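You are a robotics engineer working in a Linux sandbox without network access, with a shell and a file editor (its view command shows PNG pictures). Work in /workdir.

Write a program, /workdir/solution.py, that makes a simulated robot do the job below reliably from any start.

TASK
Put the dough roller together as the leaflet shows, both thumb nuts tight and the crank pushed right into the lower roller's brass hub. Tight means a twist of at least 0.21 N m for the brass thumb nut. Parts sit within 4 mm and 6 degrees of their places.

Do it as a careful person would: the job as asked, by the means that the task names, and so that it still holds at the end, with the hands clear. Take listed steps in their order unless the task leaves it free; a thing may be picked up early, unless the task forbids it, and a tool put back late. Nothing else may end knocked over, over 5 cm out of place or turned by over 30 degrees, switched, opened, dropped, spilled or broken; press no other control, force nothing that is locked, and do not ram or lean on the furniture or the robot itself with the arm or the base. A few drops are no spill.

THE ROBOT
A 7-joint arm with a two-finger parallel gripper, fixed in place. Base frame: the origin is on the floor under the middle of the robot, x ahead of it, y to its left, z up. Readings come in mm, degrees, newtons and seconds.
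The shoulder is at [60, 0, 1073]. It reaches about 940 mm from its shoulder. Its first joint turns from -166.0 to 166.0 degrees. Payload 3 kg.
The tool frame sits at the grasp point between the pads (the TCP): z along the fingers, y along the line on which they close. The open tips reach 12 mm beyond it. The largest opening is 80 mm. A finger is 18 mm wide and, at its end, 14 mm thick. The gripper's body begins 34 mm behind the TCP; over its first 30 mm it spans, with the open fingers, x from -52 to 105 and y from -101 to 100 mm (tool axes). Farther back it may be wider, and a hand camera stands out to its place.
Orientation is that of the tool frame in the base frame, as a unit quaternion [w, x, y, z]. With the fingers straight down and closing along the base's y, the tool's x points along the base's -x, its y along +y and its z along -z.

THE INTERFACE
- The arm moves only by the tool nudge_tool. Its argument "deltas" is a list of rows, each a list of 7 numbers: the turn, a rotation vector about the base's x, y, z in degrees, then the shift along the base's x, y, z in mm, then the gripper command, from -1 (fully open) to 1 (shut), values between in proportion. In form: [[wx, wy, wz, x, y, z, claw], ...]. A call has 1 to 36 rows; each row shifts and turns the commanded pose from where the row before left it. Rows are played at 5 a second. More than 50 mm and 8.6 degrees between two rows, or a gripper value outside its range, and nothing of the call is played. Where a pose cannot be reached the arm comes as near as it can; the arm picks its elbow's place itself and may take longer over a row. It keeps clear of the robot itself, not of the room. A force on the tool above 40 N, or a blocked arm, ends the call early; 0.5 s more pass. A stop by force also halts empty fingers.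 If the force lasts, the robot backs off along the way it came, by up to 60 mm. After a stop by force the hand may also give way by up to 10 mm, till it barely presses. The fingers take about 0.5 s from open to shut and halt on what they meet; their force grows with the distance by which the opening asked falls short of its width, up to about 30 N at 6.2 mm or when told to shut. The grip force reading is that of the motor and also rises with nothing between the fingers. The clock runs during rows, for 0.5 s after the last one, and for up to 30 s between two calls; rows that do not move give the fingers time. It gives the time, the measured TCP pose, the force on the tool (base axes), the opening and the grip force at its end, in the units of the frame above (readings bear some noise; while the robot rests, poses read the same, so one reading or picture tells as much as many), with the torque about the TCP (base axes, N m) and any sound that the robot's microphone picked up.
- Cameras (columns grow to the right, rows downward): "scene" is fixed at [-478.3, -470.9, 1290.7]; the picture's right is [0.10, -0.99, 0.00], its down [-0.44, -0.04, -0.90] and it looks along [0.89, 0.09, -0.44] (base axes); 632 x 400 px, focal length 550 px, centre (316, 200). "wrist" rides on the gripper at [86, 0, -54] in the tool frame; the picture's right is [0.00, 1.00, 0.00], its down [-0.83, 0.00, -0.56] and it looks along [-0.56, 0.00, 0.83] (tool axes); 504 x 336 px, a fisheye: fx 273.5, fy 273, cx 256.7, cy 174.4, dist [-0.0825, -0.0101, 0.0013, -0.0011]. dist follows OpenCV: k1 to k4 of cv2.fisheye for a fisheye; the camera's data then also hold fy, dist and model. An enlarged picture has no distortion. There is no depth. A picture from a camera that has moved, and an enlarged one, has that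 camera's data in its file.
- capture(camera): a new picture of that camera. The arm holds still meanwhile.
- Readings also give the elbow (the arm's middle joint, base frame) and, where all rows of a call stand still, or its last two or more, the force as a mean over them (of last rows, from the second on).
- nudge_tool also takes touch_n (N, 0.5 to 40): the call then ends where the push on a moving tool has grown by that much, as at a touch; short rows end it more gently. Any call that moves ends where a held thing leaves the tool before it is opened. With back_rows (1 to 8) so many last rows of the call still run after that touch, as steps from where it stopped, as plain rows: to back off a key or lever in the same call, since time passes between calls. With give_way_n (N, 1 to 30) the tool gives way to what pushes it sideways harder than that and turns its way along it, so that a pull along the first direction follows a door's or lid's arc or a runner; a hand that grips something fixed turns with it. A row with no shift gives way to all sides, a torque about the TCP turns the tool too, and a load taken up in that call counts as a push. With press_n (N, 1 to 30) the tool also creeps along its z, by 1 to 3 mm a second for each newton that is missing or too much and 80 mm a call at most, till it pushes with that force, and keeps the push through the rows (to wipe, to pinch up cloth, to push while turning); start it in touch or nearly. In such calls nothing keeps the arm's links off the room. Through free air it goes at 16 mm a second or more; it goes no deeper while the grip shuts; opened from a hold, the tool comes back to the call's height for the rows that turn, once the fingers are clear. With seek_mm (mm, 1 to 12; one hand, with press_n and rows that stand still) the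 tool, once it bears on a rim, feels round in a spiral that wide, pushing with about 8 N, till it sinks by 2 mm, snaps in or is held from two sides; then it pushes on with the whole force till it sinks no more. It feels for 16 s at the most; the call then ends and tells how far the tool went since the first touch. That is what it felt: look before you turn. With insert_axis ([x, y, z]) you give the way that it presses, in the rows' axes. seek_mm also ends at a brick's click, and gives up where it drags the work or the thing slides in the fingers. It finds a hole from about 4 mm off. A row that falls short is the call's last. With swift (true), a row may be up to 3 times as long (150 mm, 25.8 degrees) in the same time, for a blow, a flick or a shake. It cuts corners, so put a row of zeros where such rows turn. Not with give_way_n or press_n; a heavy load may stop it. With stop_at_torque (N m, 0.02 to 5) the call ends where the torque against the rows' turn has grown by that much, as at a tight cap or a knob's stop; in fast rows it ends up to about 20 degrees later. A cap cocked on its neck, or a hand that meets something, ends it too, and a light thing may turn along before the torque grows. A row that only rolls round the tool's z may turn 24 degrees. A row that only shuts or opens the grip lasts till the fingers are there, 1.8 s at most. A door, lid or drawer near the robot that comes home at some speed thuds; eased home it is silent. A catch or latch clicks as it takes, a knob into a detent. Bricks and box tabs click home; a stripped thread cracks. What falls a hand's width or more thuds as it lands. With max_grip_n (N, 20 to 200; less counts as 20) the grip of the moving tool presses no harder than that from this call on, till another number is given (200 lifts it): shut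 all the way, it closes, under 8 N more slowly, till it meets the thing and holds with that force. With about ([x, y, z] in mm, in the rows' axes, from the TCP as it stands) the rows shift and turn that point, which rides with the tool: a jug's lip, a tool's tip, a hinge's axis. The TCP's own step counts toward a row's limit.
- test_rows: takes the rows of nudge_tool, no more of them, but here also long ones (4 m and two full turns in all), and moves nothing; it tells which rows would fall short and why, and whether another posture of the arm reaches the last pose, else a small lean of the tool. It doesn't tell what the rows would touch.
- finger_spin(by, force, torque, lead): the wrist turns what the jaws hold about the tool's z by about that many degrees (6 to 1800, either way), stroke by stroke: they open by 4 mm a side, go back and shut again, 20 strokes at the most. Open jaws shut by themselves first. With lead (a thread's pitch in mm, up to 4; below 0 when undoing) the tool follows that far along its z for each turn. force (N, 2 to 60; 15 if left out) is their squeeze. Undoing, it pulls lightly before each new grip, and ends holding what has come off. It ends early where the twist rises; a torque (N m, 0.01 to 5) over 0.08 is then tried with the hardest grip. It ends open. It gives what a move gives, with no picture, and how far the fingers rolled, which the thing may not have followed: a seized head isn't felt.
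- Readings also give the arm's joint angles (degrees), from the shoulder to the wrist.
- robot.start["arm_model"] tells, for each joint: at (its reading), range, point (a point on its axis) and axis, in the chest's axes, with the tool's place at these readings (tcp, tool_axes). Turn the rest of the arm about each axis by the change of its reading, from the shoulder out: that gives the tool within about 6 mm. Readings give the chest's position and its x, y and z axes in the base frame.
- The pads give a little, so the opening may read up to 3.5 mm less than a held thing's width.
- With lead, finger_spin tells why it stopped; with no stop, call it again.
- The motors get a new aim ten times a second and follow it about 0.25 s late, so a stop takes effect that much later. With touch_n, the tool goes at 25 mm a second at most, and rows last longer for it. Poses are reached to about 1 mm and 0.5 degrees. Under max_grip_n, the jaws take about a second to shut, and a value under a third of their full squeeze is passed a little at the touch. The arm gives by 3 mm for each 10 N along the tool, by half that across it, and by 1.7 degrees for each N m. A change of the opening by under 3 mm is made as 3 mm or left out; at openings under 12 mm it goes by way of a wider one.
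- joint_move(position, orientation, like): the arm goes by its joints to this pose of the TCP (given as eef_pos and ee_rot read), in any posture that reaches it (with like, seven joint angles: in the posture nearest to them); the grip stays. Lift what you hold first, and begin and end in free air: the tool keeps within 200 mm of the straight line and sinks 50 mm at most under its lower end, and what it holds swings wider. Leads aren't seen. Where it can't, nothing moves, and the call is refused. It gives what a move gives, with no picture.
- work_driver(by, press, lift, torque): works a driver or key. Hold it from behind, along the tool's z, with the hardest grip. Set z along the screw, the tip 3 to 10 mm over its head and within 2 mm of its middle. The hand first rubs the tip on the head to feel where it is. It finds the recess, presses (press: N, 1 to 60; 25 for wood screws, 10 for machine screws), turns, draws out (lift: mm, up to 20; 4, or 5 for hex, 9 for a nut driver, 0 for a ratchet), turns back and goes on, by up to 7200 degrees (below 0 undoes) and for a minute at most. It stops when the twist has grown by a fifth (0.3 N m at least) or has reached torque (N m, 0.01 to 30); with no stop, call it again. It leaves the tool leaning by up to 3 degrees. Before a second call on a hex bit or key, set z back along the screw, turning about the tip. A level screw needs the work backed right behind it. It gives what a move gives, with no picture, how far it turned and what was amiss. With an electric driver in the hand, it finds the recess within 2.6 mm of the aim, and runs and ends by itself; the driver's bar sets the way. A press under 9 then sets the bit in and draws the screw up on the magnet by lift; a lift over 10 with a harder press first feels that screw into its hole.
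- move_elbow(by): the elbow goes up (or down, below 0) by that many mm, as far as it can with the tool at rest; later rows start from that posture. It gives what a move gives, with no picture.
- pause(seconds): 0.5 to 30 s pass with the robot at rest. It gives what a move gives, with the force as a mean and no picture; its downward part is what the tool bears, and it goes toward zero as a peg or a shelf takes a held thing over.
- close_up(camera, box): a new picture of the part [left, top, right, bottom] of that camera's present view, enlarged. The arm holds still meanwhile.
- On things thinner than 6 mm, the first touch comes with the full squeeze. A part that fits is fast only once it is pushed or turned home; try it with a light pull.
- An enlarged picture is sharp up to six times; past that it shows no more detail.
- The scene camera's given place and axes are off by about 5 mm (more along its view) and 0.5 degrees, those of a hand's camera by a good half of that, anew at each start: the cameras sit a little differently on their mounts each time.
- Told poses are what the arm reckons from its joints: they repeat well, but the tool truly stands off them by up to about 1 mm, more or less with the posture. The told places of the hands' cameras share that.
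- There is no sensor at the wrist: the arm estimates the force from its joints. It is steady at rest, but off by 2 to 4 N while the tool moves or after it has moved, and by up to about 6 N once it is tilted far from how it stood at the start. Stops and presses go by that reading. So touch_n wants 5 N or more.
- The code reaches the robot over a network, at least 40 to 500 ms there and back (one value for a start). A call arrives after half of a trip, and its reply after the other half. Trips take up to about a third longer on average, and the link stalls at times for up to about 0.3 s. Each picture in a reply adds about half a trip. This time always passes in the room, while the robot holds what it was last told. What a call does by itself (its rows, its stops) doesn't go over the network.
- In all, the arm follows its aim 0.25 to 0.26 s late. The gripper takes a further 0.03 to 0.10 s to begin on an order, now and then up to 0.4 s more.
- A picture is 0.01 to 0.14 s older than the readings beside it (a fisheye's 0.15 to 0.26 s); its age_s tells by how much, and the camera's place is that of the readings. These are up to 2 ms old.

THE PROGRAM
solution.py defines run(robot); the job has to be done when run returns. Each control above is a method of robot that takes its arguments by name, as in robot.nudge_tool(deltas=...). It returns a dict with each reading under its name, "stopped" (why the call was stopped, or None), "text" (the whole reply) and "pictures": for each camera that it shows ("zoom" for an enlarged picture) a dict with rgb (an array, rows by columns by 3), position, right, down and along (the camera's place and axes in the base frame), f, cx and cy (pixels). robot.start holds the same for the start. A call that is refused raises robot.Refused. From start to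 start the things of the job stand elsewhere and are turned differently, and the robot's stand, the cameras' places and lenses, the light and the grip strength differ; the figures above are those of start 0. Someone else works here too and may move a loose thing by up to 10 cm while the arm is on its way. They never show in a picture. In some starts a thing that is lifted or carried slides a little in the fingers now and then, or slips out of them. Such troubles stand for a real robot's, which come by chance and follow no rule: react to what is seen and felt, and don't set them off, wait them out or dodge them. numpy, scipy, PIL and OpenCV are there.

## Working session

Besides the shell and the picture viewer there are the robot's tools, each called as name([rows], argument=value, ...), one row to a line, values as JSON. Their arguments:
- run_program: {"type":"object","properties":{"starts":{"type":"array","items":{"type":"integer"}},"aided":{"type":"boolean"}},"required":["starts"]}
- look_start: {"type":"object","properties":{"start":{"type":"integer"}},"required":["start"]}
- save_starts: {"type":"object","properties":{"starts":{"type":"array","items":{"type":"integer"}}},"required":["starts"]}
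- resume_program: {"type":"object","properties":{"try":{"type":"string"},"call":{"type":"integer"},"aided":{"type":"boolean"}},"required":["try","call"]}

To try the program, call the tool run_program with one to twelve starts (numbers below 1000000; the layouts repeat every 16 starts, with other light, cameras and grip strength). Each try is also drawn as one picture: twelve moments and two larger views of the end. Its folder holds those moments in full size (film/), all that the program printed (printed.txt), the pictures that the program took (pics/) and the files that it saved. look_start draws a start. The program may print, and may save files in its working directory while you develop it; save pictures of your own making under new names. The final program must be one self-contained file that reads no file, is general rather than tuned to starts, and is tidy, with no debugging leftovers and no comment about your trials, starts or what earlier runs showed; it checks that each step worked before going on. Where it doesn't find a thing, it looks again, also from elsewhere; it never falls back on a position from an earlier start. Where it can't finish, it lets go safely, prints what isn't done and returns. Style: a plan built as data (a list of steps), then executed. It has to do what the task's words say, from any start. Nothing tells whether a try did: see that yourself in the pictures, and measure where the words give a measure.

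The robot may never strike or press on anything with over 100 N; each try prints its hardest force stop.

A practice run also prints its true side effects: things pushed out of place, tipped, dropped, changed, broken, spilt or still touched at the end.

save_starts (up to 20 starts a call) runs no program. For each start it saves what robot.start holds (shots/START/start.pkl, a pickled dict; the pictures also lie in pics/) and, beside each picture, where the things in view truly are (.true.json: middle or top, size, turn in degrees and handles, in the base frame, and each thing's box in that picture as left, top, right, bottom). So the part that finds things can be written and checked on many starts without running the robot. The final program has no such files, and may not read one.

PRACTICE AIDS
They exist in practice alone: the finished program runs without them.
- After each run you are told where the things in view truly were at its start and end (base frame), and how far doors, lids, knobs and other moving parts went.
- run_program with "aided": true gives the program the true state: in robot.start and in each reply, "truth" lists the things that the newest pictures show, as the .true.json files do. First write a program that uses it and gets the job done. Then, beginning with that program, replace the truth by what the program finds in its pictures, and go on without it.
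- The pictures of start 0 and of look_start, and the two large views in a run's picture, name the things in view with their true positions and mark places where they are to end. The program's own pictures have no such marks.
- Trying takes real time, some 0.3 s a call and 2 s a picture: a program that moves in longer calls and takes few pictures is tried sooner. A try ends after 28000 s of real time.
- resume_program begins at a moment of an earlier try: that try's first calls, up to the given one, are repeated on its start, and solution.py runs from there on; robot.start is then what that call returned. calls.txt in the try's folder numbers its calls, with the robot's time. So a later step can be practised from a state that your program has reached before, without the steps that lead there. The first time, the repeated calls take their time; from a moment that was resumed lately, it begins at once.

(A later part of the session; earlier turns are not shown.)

```bash
cd /workdir; wc -l src/*.py; cat src/00_base.py src/10_shapes.py src/20_vision.py
```

```text
   81 src/00_base.py
  220 src/10_shapes.py
  196 src/20_vision.py
  155 src/30_arm.py
  104 src/35_survey.py
  300 src/40_world.py
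   38 src/60_plan.py
  324 src/70_job.py
   11 src/80_run.py
 1429 total
"""Puts the dough roller together in the leaflet's order.

Lengths are in mm, angles in degrees, forces in N. Poses are 4 x 4 matrices. Every part has an
edge model that is fitted to pictures of the wrist camera: on the table, in the hand and in its seat.
"""
from bisect import bisect_left
from dataclasses import dataclass, replace
from functools import lru_cache

import cv2
import numpy as np
from scipy.spatial import ConvexHull, KDTree
from scipy.spatial.transform import Rotation

# ---------------------------------------------------------------- poses

X, Y, Z = np.eye(3)


def shift(x=0.0, y=0.0, z=0.0):
    pose = np.eye(4)
    pose[:3, 3] = x, y, z
    return pose


def turn(vector):
    """The turn about a rotation vector in degrees."""
    pose = np.eye(4)
    pose[:3, :3] = cv2.Rodrigues(np.radians(np.asarray(vector, float)))[0]
    return pose


def nudged(six):
    return shift(*six[:3]) @ turn(six[3:])


def inverse(pose):
    return np.linalg.inv(pose)


def carry(pose, points):
    return np.asarray(points, float) @ pose[:3, :3].T + pose[:3, 3]


def turn_vector(pose):
    return Rotation.from_matrix(pose[:3, :3]).as_rotvec(degrees=True)


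def step_between(start, goal):
    """The turn about the base's axes and the shift that lead from one pose to another."""
    return turn_vector(goal @ inverse(start)), goal[:3, 3] - start[:3, 3]


def stepped(pose, angle, offset):
    moved = turn(angle) @ pose
    moved[:3, 3] = pose[:3, 3] + offset
    return moved


def apart(one, other):
    """How far two poses differ: (mm, degrees)."""
    angle, offset = step_between(one, other)
    return np.linalg.norm(offset), np.linalg.norm(angle)


def heading(vector):
    return np.degrees(np.arctan2(vector[1], vector[0]))


def wrapped(angle, middle=0.0, period=360.0):
    return (angle - middle + period / 2) % period - period / 2 + middle


def unit(vectors):
    return vectors / (np.linalg.norm(vectors, axis=-1, keepdims=True) + 1e-12)


def downward(yaw, pitch=0.0):
    """Fingers down; at yaw 0 the camera is on the -x side, and a pitch raises the camera."""
    return turn(yaw * Z) @ turn(180 * Y) @ turn(pitch * Y)


# ---------------------------------------------------------------- shapes


def box(xs, ys, zs):
    return np.array([(x, y, z) for x in xs for y in ys for z in zs], float)


def ring(axis, middle, radius, height, sides=48):
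    angles = np.arange(sides) * 2 * np.pi / sides
    flat = np.array(middle) + radius * np.c_[np.cos(angles), np.sin(angles)]
    return np.insert(flat, axis, height, axis=1)


def rod(axis, middle, radius, ends, sides=48):
    return np.vstack([ring(axis, middle, radius, end, sides) for end in ends])


def outline(half_x, half_y, radius, z):
    """A level rectangle with rounded corners."""
    angles = np.radians([90 * corner + part for corner in range(4) for part in np.linspace(0, 90, 5)])
    signs = np.repeat([(1, 1), (-1, 1), (-1, -1), (1, -1)], 5, axis=0)
    flat = signs * (half_x - radius, half_y - radius) + radius * np.c_[np.cos(angles), np.sin(angles)]
    return np.insert(flat, 2, z, axis=1)


def slab(half_x, half_y, radius, zs):
    return np.vstack([outline(half_x, half_y, radius, z) for z in zs])


FAR = 30.0                               # more room than this counts as free air


class Shape:
    """A union of convex solids, with points along the edges that a picture can show.

    loops are further edges, each as (corners, normal of the face that they lie in).
    shows picks the points of the solids' edges that are clear enough to be used.
    """

    def __init__(self, solids, spacing=1.0, loops=(), shows=None):
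        self.solids = solids
        self.corners = np.vstack(solids)
        hulls = [ConvexHull(solid) for solid in solids]
        self.planes = [np.unique(hull.equations.round(5), axis=0) for hull in hulls]
        self.faces = np.vstack([hull.points[hull.simplices] for hull in hulls])
        edges = []
        for hull in hulls:
            normals = hull.equations[:, :3]
            for face, (corners, neighbours) in enumerate(zip(hull.simplices, hull.neighbors)):
                for k, other in enumerate(neighbours):
                    if other > face and normals[face] @ normals[other] < 0.9999:
                        edges.append((*hull.points[np.delete(corners, k)], normals[face], normals[other]))
        rows = self._along(edges, spacing)
        points, first, second = rows[:, 0], rows[:, 2], rows[:, 3]
        self.wire = points[np.unique((points / 3).round(), axis=0, return_index=True)[1]]
        self.middle = (self.corners.min(0) + self.corners.max(0)) / 2
        self.radius = np.linalg.norm(self.corners - self.middle, axis=1).max()
        free = (self.distance(points + 0.3 * first - 0.05 * second) > 0.01) \
            & (self.distance(points + 0.3 * second - 0.05 * first) > 0.01)
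        rows = rows[free & shows(points)] if shows else rows[free]
        sharp = (rows[:, 2] * rows[:, 3]).sum(1) < 0.75
        for corners, normal in loops:
            more = self._along([(a, b, normal, normal) for a, b in zip(corners, np.roll(corners, 1, 0))], spacing)
            rows, sharp = np.concatenate([rows, more]), np.r_[sharp, np.ones(len(more), bool)]
        self.points, self.tangents, self.first, self.second = rows.transpose(1, 0, 2)
        self.sharp = sharp

    @staticmethod
    def _along(edges, spacing):
        rows = []
        for a, b, first, second in edges:
            count = max(1, round(np.linalg.norm(b - a) / spacing))
            rows += [(a + (b - a) * (k + 0.5) / count, unit(b - a), first, second) for k in range(count)]
        return np.array(rows)

    def distance(self, points):
        """A lower bound of the points' distance from the shape; below zero inside it."""
        return np.min([(points @ planes[:, :3].T + planes[:, 3]).max(1) for planes in self.planes], axis=0)

    def gap_to(self, other, pose):
        """The room between this shape and another, which stands at the pose in this one's axes."""
        room = FAR
        for one, points in ((self, carry(pose, other.wire)), (other, carry(inverse(pose), self.wire))):
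            near = ((points > one.corners.min(0) - FAR) & (points < one.corners.max(0) + FAR)).all(1)
            if near.any():
                room = min(room, one.distance(points[near]).min())
        return room

    def hides(self, points, eye, margin=-0.05):
        """Which points the shape, grown by the margin, hides from the eye."""
        rays = eye - points
        hidden = np.zeros(len(points), bool)
        for planes in self.planes:
            height = points @ planes[:, :3].T + planes[:, 3] - margin
            slope = rays @ planes[:, :3].T + 1e-9
            crossing = -height / slope
            enter = np.where(slope < 0, crossing, 0.0).max(1)
            leave = np.where(slope > 0, crossing, 1.0).min(1)
            hidden |= np.maximum(enter, 0.0) < np.minimum(leave, 1.0)
        return hidden

    def facing(self, eye):
        """The indices of the edge points that show from the eye, given in the shape's own axes."""
        rays = eye - self.points
        one, other = (rays * self.first).sum(1) > 0, (rays * self.second).sum(1) > 0
        chosen = np.flatnonzero((one != other) | (one & other & self.sharp))
        return chosen[~self.hides(self.points[chosen], eye)]


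BOTH = (1, -1)
SLOT_X = 85.0                            # the uprights' middles, from the frame's middle
STUDS = ((85.0, 26.0), (-85.0, -26.0))
POST_TOP, STUD_TOP = 156.5, 182.0


def frame_shape():
    solids = [slab(112, 75, 10, (0, 22))]
    for s, stud in zip(BOTH, STUDS):
        xs = (77.15 * s, 92.85 * s)
        solids += [box(xs, (-35.8, 35.8), (22, 50)), box(xs, (-55.6, 55.6), (22, 27)),
                   box((-59.7, 59.7), (56.6 * s, 64.4 * s), (22, 27.8)),
                   rod(2, stud, 4, (POST_TOP, STUD_TOP - 0.6), 16)]
        for t in BOTH:
            solids.append(np.vstack([box(xs, (12.55 * t, 35.8 * t), (50, POST_TOP - 2.7)),
                                     box(xs, (14.4 * t, 35.8 * t), (POST_TOP - 0.1,))]))
    return Shape(solids, 2.0, shows=lambda p: (abs(p[:, 1]) > 56) | (abs(p[:, 0]) > 95) | (p[:, 2] > 32))


def guide(height):
    """The H section that blocks and pads share."""
    return [box((8.6 * s, 12.5 * s), (-15.9, 15.9), (0, height)) for s in BOTH] \
        + [box((-8.6, 8.6), (-11.8, 11.8), (0, height))]


def block_shape():
    ears = [np.vstack([box((-12.5, 12.5), (6.45 * s, 11.95 * s), (32, 45)),
                       box((-12.5, 12.5), (7.9 * s, 11.95 * s), (46.4,))]) for s in BOTH]
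    return Shape(guide(32.1) + ears, 0.7)


def roller_shape(hub, shows=None):
    barrel = np.vstack([rod(0, (0, 0), 22.5, (-69.5, 69.5)), rod(0, (0, 0), 21.5, (-70.5, 70.5))])
    solids = [barrel, rod(0, (0, 0), 6, (-100, 100), 24)] + [rod(0, (0, 0), 11.5, (99.5, HUB_END))] * hub
    return Shape(solids, 1.5, shows=shows)


def socket_shape():
    """The hub alone, with the origin in the mouth of its square socket."""
    mouth = np.array([(0.05, 5.1 * a, 5.1 * b) for a, b in ((1, 1), (-1, 1), (-1, -1), (1, -1))])
    return Shape([rod(0, (0, 0), 11.5, (99.5 - HUB_END, 0))], 0.5, [(mouth, X)])


def pan_shape():
    walls = []
    for s in BOTH:
        walls += [np.vstack([rod(1, (73.4 * s, 19.4), 0.6, (-50, 50), 12), box((72.8 * s, 74 * s), (-50, 50), (0,))]),
                  np.vstack([rod(0, (54.4 * s, 19.4), 0.6, (-69, 69), 12), box((-69, 69), (53.8 * s, 55 * s), (0,))])]
    return Shape([slab(74, 55, 6, (0, 1))] + walls, 2.0,
                 shows=lambda p: (p[:, 2] < 0.1) | (p[:, 2] > 18.8) & ((abs(p[:, 0]) < 68.9) | (abs(p[:, 1]) < 49.9)))


def plate_shape():
    return Shape([slab(97.7, 35.9, 8, (0, 5.9)), box((-38.5, 38.5), (-6.95, 6.95), (5.9, 23.4))], 1.5,
                 [(ring(2, stud, 4.6, 6.0, 24), Z) for stud in STUDS])


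def nut_shape():
    return Shape([rod(2, (0, 0), 14.3, (4, 16.8)), rod(2, (0, 0), 9, (0, 4))], 1.0,
                 [(ring(2, (0, 0), 4.3, 16.9, 32), Z)], shows=lambda p: p[:, 2] > 16)


def crank_shape():
    """The origin is the shank's tip, x runs along the shank and y towards the handle."""
    solids = [box((0, 30), (-4.7, 4.7), (-4.7, 4.7)), box((30, 34.2), (-7.4, 61.4), (-6.8, 6.8)),
              rod(0, (CRANK_THROW, 0), 8, (34.2, 82.5), 32)]
    return Shape(solids, 0.8)


def cradle_shape():
    solids = [box((-77, 77), (55 * s, 63 * s), (0, 12)) for s in BOTH]
    for s in BOTH:
        xs = (77 * s, 92.5 * s)
        solids += [box(xs, (-63.5, 63.5), (0, 21.5))] + [box(xs, (y - 4, y + 4), (21.5, 31)) for y in (-48, -26, 26, 48)]
    return Shape(solids, 3.0)


def leaflet_shape():
    """The origin is the middle of the board's foot; it leans back towards +y."""
    return Shape([np.vstack([box((-210, 210), (0, 193), (0,)), box((-210, 210), (140, 146), (265,))])], 4.0,
                 shows=lambda p: (p[:, 1] < p[:, 2] + 1) & (p[:, 2] < 200))


@lru_cache(maxsize=None)
def fingers_shape(gap):
    solids = []
    for s in BOTH:
        inner = gap / 2
        solids += [box((-9.5, 9.5), (inner * s, (inner + 15) * s), (-10, TIP)),
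                   np.vstack([box((-10, 10), ((inner + 7) * s, (inner + 16) * s), (-8,)),
                              box((-11, 11), ((inner + 11) * s, (inner + 27) * s), (-22, -36))])]
    return Shape(solids, 3.0)


def hand_shape():
    body = np.vstack([box((-20, 20), (-102, 102), (-34, -105)), rod(2, (0, 0), 32, (-90, -107), 12)])
    stalk = np.vstack([box((30,), (-6, 6), (-89, -101)), box((88,), (-6, 6), (-66, -78))])
    return Shape([body, stalk, carry(MOUNT, box((-13, 13), (-13, 13), (-26, 0))),
                  box((-53, -30), (-15, 15), (-44, -85)), box((-25, 25), (-102, 102), (-105, -148)),
                  rod(2, (0, 0), 47, (-105, -290), 12)], 3.0)


MOUNT = np.array([[0, -0.8257, -0.5641, 86], [1, 0, 0, 0], [0, -0.5641, 0.8257, -54], [0, 0, 0, 1]])
TIP = 12.0                               # how far the finger tips reach beyond the TCP
HUB_END, CRANK_THROW = 125.2, 54.0
FRAME, BLOCK, PAD = frame_shape(), block_shape(), Shape(guide(15.7), 0.7)
DRIVE, PLAIN, CRADLE = roller_shape(True), roller_shape(False), cradle_shape()
PAN, PLATE, NUT = pan_shape(), plate_shape(), nut_shape()
CRANK, SOCKET, LEAFLET, HAND = crank_shape(), socket_shape(), leaflet_shape(), hand_shape()


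# ---------------------------------------------------------------- pictures and model fitting


class View:
    """A picture with its camera. mend is the correction of the camera's told place."""

    def __init__(self, picture, mend):
        self.rgb = np.asarray(picture["rgb"])
        self.size = np.array(self.rgb.shape[1::-1])
        self.told = shift(*picture["position"])
        left, _, right = np.linalg.svd(np.array([picture[axis] for axis in ("right", "down", "along")]).T)
        self.told[:3, :3] = left @ right
        self.mend = mend
        self.focal = np.array([picture["f"], picture.get("fy") or picture["f"]])
        self.middle = np.array([picture["cx"], picture["cy"]])
        self.dist = picture.get("dist")
        self.image = cv2.GaussianBlur(np.sqrt(self.rgb.astype(np.float32) / 255), (0, 0), 1.0)
        self.covers = []                 # (shape, pose) of the hand and what else rides with the camera
        self.tool = self.told @ inverse(MOUNT)
        self.edge_maps = {}

    @property
    def camera(self):
        return self.told @ self.mend

    @property
    def eye(self):
        return self.camera[:3, 3]

    def project(self, points, camera=None):
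        local = carry(inverse(self.camera if camera is None else camera), points)
        if self.dist is None:
            return self.middle + self.focal * local[..., :2] / np.maximum(local[..., 2:], 1.0)
        reach = np.linalg.norm(local[..., :2], axis=-1, keepdims=True) + 1e-9
        angle = np.minimum(np.arctan2(reach, local[..., 2:]), 1.4)
        bent = angle * np.polyval([*self.dist[::-1], 1], angle ** 2)
        return self.middle + self.focal * bent * local[..., :2] / reach

    def inside(self, pixels, border=6):
        return ((pixels > border) & (pixels < self.size - border)).all(-1)

    def scale(self, points):
        """Pixels per mm at these points."""
        return self.focal[0] / np.linalg.norm(points - self.eye, axis=-1)

    def silhouette(self, shape, pose, border):
        """The pixels that a shape covers, with a border of that many round it."""
        mask, share = np.zeros(self.size[::-1], np.uint8), np.arange(6)[:, None] / 6
        rims = shape.faces[:, :, None] * (1 - share) + np.roll(shape.faces, -1, 1)[:, :, None] * share
        for rim in self.project(carry(pose, rims.reshape(-1, 18, 3))).round().astype(np.int32):
            cv2.fillPoly(mask, [rim], 1)
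        return cv2.dilate(mask, cv2.getStructuringElement(cv2.MORPH_ELLIPSE, (2 * border + 1,) * 2)) > 0

    def edges(self, shape, pose, others=(), most=500):
        """The shape's edge points that this picture shows, and the edges' directions, in its own axes."""
        chosen = shape.facing(carry(inverse(pose), self.eye))
        chosen = chosen[self.inside(self.project(carry(pose, shape.points[chosen])))]
        chosen = chosen[np.linspace(0, len(chosen) - 1, min(len(chosen), 2 * most)).astype(int)]
        for margin, group in ((1.0, self.covers), (-0.3, others)):
            for other, place in group:
                back = inverse(place)
                points = carry(back @ pose, shape.points[chosen])
                chosen = chosen[~other.hides(points, carry(back, self.eye), margin)]
        chosen = chosen[np.linspace(0, len(chosen) - 1, min(len(chosen), most)).astype(int)]
        return shape.points[chosen], shape.tangents[chosen]

    def across(self, points, tangents):
        """Where edge points lie in the picture, and the unit vectors across the edges there."""
        pixels = self.project(points)
        along = unit(self.project(points + 0.05 * tangents) - pixels)
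        return pixels, along[..., ::-1] * (-1, 1)

    def nearest_edges(self, pixels, normals, reach):
        """How far along each normal the likeliest edge lies, in pixels, and how clear it is (0 to 1)."""
        offsets = np.arange(-np.ceil(reach) - 1, np.ceil(reach) + 1.1, 0.5)
        profile = 0.0
        for side in (-2, 0, 2):
            at = (pixels + side * normals[:, ::-1] * (1, -1))[:, None] + offsets[:, None] * normals[:, None]
            profile = profile + cv2.remap(self.image, at.astype(np.float32), None, cv2.INTER_LINEAR,
                                          borderMode=cv2.BORDER_REPLICATE) / 3
        change = np.linalg.norm(profile[:, 2:] - profile[:, :-2], axis=2)
        before, at, after, offsets = change[:, :-2], change[:, 1:-1], change[:, 2:], offsets[2:-2]
        merit = np.where((at > before) & (at >= after), np.sqrt(at) * np.exp(-(offsets / reach) ** 2), 0)
        best = np.arange(len(pixels)), merit.argmax(1)
        bend = np.minimum(before[best] - 2 * at[best] + after[best], -1e-9)
        found = offsets[best[1]] + np.clip(0.25 * (before[best] - after[best]) / bend, -0.5, 0.5)
        return found, np.where(merit[best] > 0, np.clip((at[best] - 0.004) / 0.015, 0, 1), 0)

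    def edginess(self, pixels, normals, reach):
        """How clear an edge with each normal lies within reach of each pixel (0 to 1)."""
        if reach not in self.edge_maps:
            right, down = (cv2.Sobel(self.image, -1, dx, 1 - dx, scale=1 / 8) for dx in (1, 0))
            change = [np.linalg.norm(right * np.cos(a) + down * np.sin(a), axis=2) for a in np.arange(8) * np.pi / 8]
            disc = cv2.getStructuringElement(cv2.MORPH_ELLIPSE, (2 * reach - 1,) * 2)
            clear = [np.tanh(np.maximum(change[k] - 1.5 * change[k - 4] - 0.002, 0) / 0.015) for k in range(8)]
            self.edge_maps[reach] = np.array([cv2.GaussianBlur(cv2.dilate(one.astype(np.float32), disc), (0, 0),
                                                               0.5 * reach) for one in clear])
        way = np.rint(np.arctan2(normals[:, 1], normals[:, 0]) * 8 / np.pi).astype(int) % 8
        at = np.clip(np.rint(pixels).astype(int), 0, self.size - 1)
        return self.edge_maps[reach][way, at[..., 1], at[..., 0]]


@dataclass
class Fit:
    pose: np.ndarray
    support: float                       # the share of the model's edge points that lie on an edge of the picture
    count: int                           # how many edge points were in view


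def fit(shape, pose, views, slack, reaches=(3, 2, 1.2, 0.7, 0.5), others=(), pivot=None, mend_slack=None):
    """Moves the pose till the shape's edges lie on those of the pictures.

    slack is the expected error of the pose along and about the pivot's axes (by default its own).
    With mend_slack the cameras' common correction is fitted too.
    """
    pivot = pose if pivot is None else pivot
    slack = np.r_[slack, np.zeros(6) if mend_slack is None else mend_slack]
    free = np.flatnonzero(slack)
    state, rest, mend = np.zeros(12), inverse(pivot) @ pose, views[0].mend.copy()

    def placed(values):
        return pivot @ nudged(values[:6]) @ rest

    def misses(values):
        here, mended = placed(values), mend @ nudged(values[6:])
        return np.concatenate([((view.project(carry(here, points), view.told @ mended) - seen) * normals).sum(1)
                               for view, points, seen, normals in matches])

    support, count = 0.0, 0
    for reach in reaches:
        matches, weights, grains = [], [], []
        here = placed(state)
        for view in views:
            points, tangents = view.edges(shape, here, others)
            if len(points) > 5:
                pixels, normals = view.across(carry(here, points), tangents @ here[:3, :3].T)
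                scale = view.scale(carry(here, points))
                found, clear = view.nearest_edges(pixels, normals, max(2.0, reach * np.median(scale)))
                matches.append((view, points, pixels + found[:, None] * normals, normals / scale[:, None]))
                weights.append(clear)
                grains.append(1 / scale)
        if not matches:
            return Fit(pose, 0.0, 0)
        weights, grains, miss = np.concatenate(weights), np.concatenate(grains), misses(state)
        slopes = np.array([(misses(state + 0.01 * np.eye(12)[k]) - miss) / 0.01 for k in free]).T
        change, left = np.zeros(len(free)), miss
        width = np.maximum(0.35 * reach, 0.6 * grains)
        for _ in range(8):
            pull = weights / (1 + (left / width) ** 2) / width ** 2 / 12
            change = -np.linalg.solve(slopes.T @ (slopes * pull[:, None]) + np.diag(slack[free] ** -2.0),
                                      slopes.T @ (pull * miss) + state[free] / slack[free] ** 2)
            left = miss + slopes @ change
        state[free] += change
        if mend_slack is not None:
            views[0].mend[:] = mend @ nudged(state[6:])
        support, count = np.mean(weights * (abs(left) < np.maximum(0.4, grains))), len(left)
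    return Fit(placed(state), support, count)


def lattice(spans, step):
    """All points of a grid round zero that reaches as far as the spans."""
    axes = [step * np.arange(-(span // step), span // step + 1) for span in spans]
    return np.array(np.meshgrid(*axes)).reshape(len(axes), -1).T


def locate(shape, pose, views, spans, others=(), pivot=None, step=1.0, tries=3):
    """Finds a shape that may be off its pose by the spans, along and about the pivot's axes.

    The default pivot is the shape's middle with the base's axes. The likeliest poses of a grid are fitted.
    """
    pivot = shift(*carry(pose, shape.middle)) if pivot is None else pivot
    spans, rest = np.array(spans, float), inverse(pivot) @ pose
    offsets = lattice(spans[:3], step) @ pivot[:3, :3].T
    guesses = []
    for angles in lattice(spans[3:], np.degrees(2 * step / shape.radius)):
        turned = pivot @ turn(angles) @ rest
        scores = []
        for view in views:
            points, tangents = view.edges(shape, turned, others, most=150)
            if len(points) > 5:
                points = carry(turned, points)
                _, normals = view.across(points, tangents @ turned[:3, :3].T)
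                reach = max(1, round(0.6 * step * view.scale(pivot[:3, 3])))
                scores.append(view.edginess(view.project(points + offsets[:, None]), normals, reach))
        if scores:
            scores = np.hstack(scores).mean(1)
            guesses += [(scores[k], shift(*offsets[k]) @ turned) for k in np.argsort(-scores)[:12]]
    starts = []
    for _, guess in sorted(guesses, key=lambda one: -one[0]):
        corners = carry(guess, shape.corners)
        if len(starts) < tries and all(abs(corners - carry(one, shape.corners)).max() > 2.5 * step for one in starts):
            starts.append(guess)
    reaches = [reach for reach in (6, 4, 2.5, 1.6, 1.0, 0.7, 0.5, 0.5) if reach < 2 * step]
    fits = [fit(shape, start, views, np.minimum(spans / 2, 5), reaches, others, pivot) for start in starts]
    return max(fits, key=lambda one: one.support, default=Fit(pose, 0.0, 0))
```

```bash
cd /workdir; cat src/30_arm.py src/35_survey.py
```

```text
# ---------------------------------------------------------------- the arm and its camera

OPEN = 80.0
ARM_RADIUS = 52.0


def attitude(pose):
    """Splits a tool's orientation into its yaw and its lean (a level rotation vector)."""
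    axis = np.cross(-Z, pose[:3, 2])
    lean = unit(axis) * np.degrees(np.arctan2(np.linalg.norm(axis), -pose[2, 2]))
    return heading(-(turn(-lean) @ pose)[:3, 0]), lean


class Arm:
    def __init__(self, robot):
        self.robot = robot
        self.claw = -1.0
        self.mend = np.eye(4)
        self.lens = View(robot.start["pictures"]["wrist"], self.mend)
        self.note(robot.start)
        model = robot.start["arm_model"]
        self.home, self.home_pose, self.limits = np.array(model["at"]), self.pose, np.array(model["range"])
        self.pivots = np.array(model["point"]) + robot.start["chest position"]
        self.axes = unit(np.array(model["axis"]))
        self.shoulder = self.pivots[0]

    def note(self, reply, meant=None):
        """Takes in a reply. aim follows the commanded pose, drawn a little towards the measured one."""
        self.reply = reply
        w, x, y, z = reply["ee_rot"]
        self.pose = shift(*reply["eef_pos"])
        self.pose[:3, :3] = Rotation.from_quat([x, y, z, w]).as_matrix()
        self.gap = reply["finger_gap"]
        self.force = np.array(reply["ft_force"], float)
        self.aim = self.pose
        if meant is not None and not reply["stopped"]:
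            angle, offset = step_between(meant, self.pose)
            if np.linalg.norm(offset) < 1.5 and np.linalg.norm(angle) < 0.7:
                self.aim = stepped(meant, 0.25 * angle, 0.25 * offset)
        return reply

    def rows(self, start, goals, mm=45.0, degrees=8.0):
        rows = []
        for goal in goals:
            angle, offset = step_between(start, goal)
            count = int(max(1, np.ceil(np.linalg.norm(offset) / mm), np.ceil(np.linalg.norm(angle) / degrees)))
            rows += [[*map(float, np.r_[angle, offset] / count), self.claw]] * count
            start = goal
        return rows

    def play(self, rows, **options):
        """Plays rows in as many calls as it takes; tells why they were stopped, if they were."""
        for first in range(0, len(rows), 36):
            part, meant = rows[first:first + 36], self.aim
            for row in part:
                meant = stepped(meant, row[:3], row[3:6])
            if self.note(self.robot.nudge_tool(deltas=part, **options), meant)["stopped"]:
                break
        return self.reply["stopped"]

    def still(self, count=1):
        return [[0.0] * 6 + [self.claw]] * count

    def go(self, *goals, mm=45.0, degrees=8.0, **options):
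        return self.play(self.rows(self.aim, goals, mm, degrees), **options)

    def settle(self, goal, mm=0.3, axes=(X, Y), tries=4):
        """In free air: goes to the goal, then shifts on till the measured place is right along these axes."""
        self.go(goal)
        if apart(self.pose, goal)[1] > 0.6:
            self.go(goal)
        for _ in range(tries):
            miss = np.array(axes) @ (goal[:3, 3] - self.pose[:3, 3])
            if not mm < np.linalg.norm(miss) < 3:
                break
            self.go(shift(*(0.8 * miss @ np.array(axes))) @ self.aim)

    def open_to(self, width, **options):
        self.claw = float(np.clip(1 - 2 * width / OPEN, -1, 1))
        self.play(self.still(2), **options)

    def polar(self, pose):
        """Radius, bearing and height of the TCP, the yaw that the wrist can take there, and the lean."""
        offset = pose[:3, 3] - self.shoulder
        bearing = heading(offset)
        yaw, lean = attitude(pose)
        return np.array([np.hypot(*offset[:2]), bearing, pose[2, 3], wrapped(yaw - bearing, 45), *lean[:2]])

    def arc(self, start, goal):
        """Poses that lead round the shoulder from start to goal, turning the wrist the way that it can."""
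        a, b = self.polar(start), self.polar(goal)
        length = np.linalg.norm((b - a)[:3] * (1, np.radians(max(a[0], b[0])), 1))
        angle = abs(b[1] + b[3] - a[1] - a[3]) + np.linalg.norm(b[4:] - a[4:])
        poses = []
        for radius, bearing, z, yaw, *lean in np.linspace(a, b, int(max(length / 44, angle / 7.9)) + 2)[1:]:
            x, y, _ = self.shoulder + carry(turn(bearing * Z), radius * X)
            poses.append(shift(x, y, z) @ turn([*lean, 0]) @ downward(bearing + yaw))
        return poses

    def links(self, angles):
        """The joints' points and axes, and the tool's pose, at these joint angles."""
        moved, pivots, axes = np.eye(4), [], []
        for pivot, axis, change in zip(self.pivots, self.axes, angles - self.home):
            pivots.append(carry(moved, pivot))
            axes.append(moved[:3, :3] @ axis)
            joint = turn(change * axis)
            joint[:3, 3] = pivot - joint[:3, :3] @ pivot
            moved = moved @ joint
        return np.array(pivots), np.array(axes), moved @ self.home_pose

    def posture(self, goal):
        """With the elbow up: the degrees that the joints have to spare at this pose (below zero if it is
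        out of reach), and the middles of balls that hold the wrist and the forearm."""
        _, bearing, _, yaw, _, _ = self.polar(goal)
        usual = np.array([bearing, 20, 0, 125, 0, 40, -yaw])
        ease = np.array([1, 1, 0.3, 1, 0.6, 1, 1])
        angles = usual.copy()
        for _ in range(12):
            pivots, axes, pose = self.links(angles)
            angle, offset = step_between(pose, goal)
            miss = np.r_[offset / 8, angle]
            if np.linalg.norm(miss) < 0.1:
                break
            slopes = np.hstack([np.radians(np.cross(axes, pose[:3, 3] - pivots)) / 8, axes]).T * ease
            change = ease * (slopes.T @ np.linalg.solve(slopes @ slopes.T + 1e-3 * np.eye(6), miss))
            angles = angles + change * min(1, 25 / abs(change).max())
        spare = min((angles - self.limits[:, 0]).min(), (self.limits[:, 1] - angles).min(), angles[3] - 45,
                    100 - abs(angles[4]))
        middles = [pivots[5] + along * (pivots[3] - pivots[5]) + aside * axes[5]
                   for along in (0, 0.15, 0.3, 0.5) for aside in (-80, -40, 0, 40, 80)]
        return spare if np.linalg.norm(miss) < 0.3 else -1.0, np.array(middles)

    def look(self, points=None, border=5.0):
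        """A wrist picture: the whole view, or an enlarged one that holds these points and a border round them."""
        if points is None:
            picture = self.robot.capture(camera="wrist")["pictures"]["wrist"]
        else:
            points = np.vstack([points + border * way for way in (X, -X, Y, -Y, Z, -Z)])
            pixels = self.lens.project(points, self.pose @ MOUNT @ self.mend)
            low = np.clip(pixels.min(0) - 4, 0, self.lens.size - 24)
            high = np.clip(pixels.max(0) + 4, low + 24, self.lens.size)
            reply = self.robot.close_up(camera="wrist", box=[int(v) for v in (*low, *high)])
            picture = reply["pictures"]["zoom"]
        view = View(picture, self.mend)
        view.covers = [(fingers_shape(round(self.gap)), view.tool)]
        return view


def aimed(target, yaw, pitch, distance):
    """The tool pose whose camera looks straight at the target from that far."""
    camera = downward(yaw, pitch) @ MOUNT
    camera[:3, 3] = target - distance * camera[:3, 2]
    return camera @ inverse(MOUNT)



# ---------------------------------------------------------------- finding things by their colours

TABLE, WOOD, GREEN, PALE, BRASS, BLACK, RED, TAKEN = range(8)
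# log(red / green), log(green / blue) and log(brightness) as against the table's, then their spreads
TINTS = np.array([(0, 0, 0, 0.07, 0.05, 0.4), (-0.19, 0.28, 0.15, 0.08, 0.09, 0.4), (-0.82, 0.04, -0.2, 0.16, 0.1, 0.4),
                  (-0.37, -0.04, 0.35, 0.08, 0.06, 0.28), (-0.12, 0.85, -0.1, 0.15, 0.22, 0.5),
                  (-0.38, -0.11, -0.48, 0.09, 0.05, 0.22), (0.42, 0, 0, 0.12, 0.07, 0.4)], np.float32)
TABLE_TINT = (0.45, 0.15)
SMALL = 35.0                             # the colours of a thing with a smaller radius don't tell how it is turned


def colours_of(rgb):
    """For each pixel, how likely each of the colours is."""
    red, green, blue = np.log(cv2.GaussianBlur(rgb.astype(np.float32), (0, 0), 0.8) + 6).transpose(2, 0, 1)
    tints = np.dstack([red - green, green - blue, (red + green + blue) / 3])
    table = np.array([*TABLE_TINT, 4.6])
    for window in (0.14, 0.1, 0.07, 0.05):
        chosen = tints[(abs(tints[..., :2] - table[:2]) < window).all(2)]
        table = np.median(chosen, axis=0) if len(chosen) > 1500 else table
    misfit = ((((tints - table)[:, :, None] - TINTS[:, :3]) / TINTS[:, 3:]) ** 2).sum(3)
    odds = (1 + misfit / 6) ** -5
    odds = np.dstack([odds, np.full(red.shape, 1e-3)])
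    return (odds / odds.sum(2, keepdims=True)).astype(np.float32)


def places_within(corners, step, margin=0.0):
    """The points of a level grid that lie inside a convex outline."""
    places = lattice(np.ptp(corners, axis=0) / 2, step) + (corners.min(0) + corners.max(0)) / 2
    sides = ConvexHull(corners).equations
    return places[(places @ sides[:, :2].T + sides[:, 2]).max(1) < -margin]


class Survey:
    """Wide pictures of the table, in which one thing after another is found and then blanked out."""

    def __init__(self, views, table, shoulder):
        self.views, self.table = views, table
        self.colours = [colours_of(view.rgb) for view in views]
        for view, colours in zip(views, self.colours):
            rows, columns = np.indices(colours.shape[:2])
            colours[np.hypot(columns - view.middle[0], rows - view.middle[1]) > 0.93 * view.focal[0]] = 0
            colours[view.silhouette(*view.covers[0], 8) | (rows > 0.88 * len(rows))] = 0
            colours[[0, -1]] = colours[:, [0, -1]] = 0
        cells = lattice((1000, 1000), 10) + shoulder[:2]
        mask = self.share(self.at_height(cells)[:, None], [TABLE]).reshape(201, 201) > 0.6
        _, labels, sizes, _ = cv2.connectedComponentsWithStats(cv2.erode(mask.astype(np.uint8), None))
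        top = cells[labels.ravel() == 1 + sizes[1:, -1].argmax()] if mask.sum() > 400 else cells
        self.ground = top[ConvexHull(top).vertices]

    def at_height(self, places):
        return np.insert(places, 2, self.table, axis=-1)

    def share(self, points, colours):
        """For each set of points, the share that the pictures show in one of these colours. Near views count more."""
        found, seen = 0.0, 0.0
        for view, shown in zip(self.views, self.colours):
            columns, rows = np.moveaxis(np.clip(view.project(points) + 0.5, 0, view.size - 1).astype(int), -1, 0)
            mean = shown[rows, columns].mean(1) * view.scale(points.mean(1))[:, None] ** 3
            found, seen = found + mean[:, colours].sum(1), seen + mean.sum(1)
        return found / (seen + 0.03)

    def blank(self, thing):
        """Takes a found thing out of the pictures."""
        own = [colour for colour, _ in thing.kind.looks]
        others = ~np.isin(range(8), own) & (TABLE not in own)
        for view, shown in zip(self.views, self.colours):
            covered = view.silhouette(thing.shape, thing.pose, 2)
            kept = shown * others
            # Another colour only counts as something else in front of the thing where it fills a patch.
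            patch = cv2.morphologyEx(kept.sum(2), cv2.MORPH_OPEN, np.ones((7, 7))) > 0.6
            gone = covered & ~patch
            shown[gone] = 0.3 * shown[gone].sum(1, keepdims=True) * np.eye(8)[TAKEN]

    def likeliest(self, kind, rest):
        """The pose on the table at which a kind's colours match best, and how well (0 to 1)."""
        colours, shape = [colour for colour, _ in kind.looks], kind.shape
        middle = carry(rest, kind.looks[0][1]).mean(0)
        rest, step = shift(*(-middle * (1, 1, 0))) @ rest, np.clip(shape.radius / 12, 4, 10)
        main = carry(rest, kind.looks[0][1])
        footprint, ways = carry(rest, shape.corners) * (1, 1, 0), ring(2, (0, 0), 1, 0, 8)
        rim = footprint[(footprint @ ways.T).argmax(0)] + 8 * ways
        rim = np.vstack([rim, (rim + np.roll(rim, 1, 0)) / 2])
        places = self.at_height(places_within(self.ground, step, shape.radius / 3 - 10))
        showing = places[self.share(places[:, None] + middle[2] * Z, colours[:1]) > 0.25]
        hollow = np.linalg.norm(main[:, :2], axis=1).min()
        places = places[KDTree(showing).query(places, distance_upper_bound=hollow + 1)[0] < np.inf]
        yaws = np.arange(0, 360, np.degrees(2 * step / shape.radius)) if shape.radius > SMALL else (0, 45)
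        few = main[np.linspace(0, len(main) - 1, 6).astype(int)]
        guesses = [(np.zeros(1), SAME, np.zeros((1, 3)))]
        for yaw in yaws if len(places) else ():
            turned = turn(yaw * Z)
            rough = self.share(places[:, None] + carry(turned, few), colours[:1])
            chosen = places[np.argsort(-rough)[:400]]
            if TABLE in colours:
                rough *= self.share(places[:, None] + carry(turned @ rest, kind.looks[-1][1][::3]), [TABLE])
                chosen = places[np.argsort(-rough)[:100]]
            inside = [self.share(chosen[:, None] + carry(turned @ rest, points), [colour])
                      for colour, points in kind.looks]
            outside = self.share(chosen[:, None] + carry(turned, rim), colours[:1]) * (TABLE not in colours)
            guesses.append((np.prod(inside, axis=0) ** (1 / len(inside)) * (1 - 0.8 * outside), turned, chosen))
        scores, turned, chosen = max(guesses, key=lambda guess: guess[0].max())
        return scores.max(), shift(*chosen[scores.argmax()]) @ turned @ rest
```

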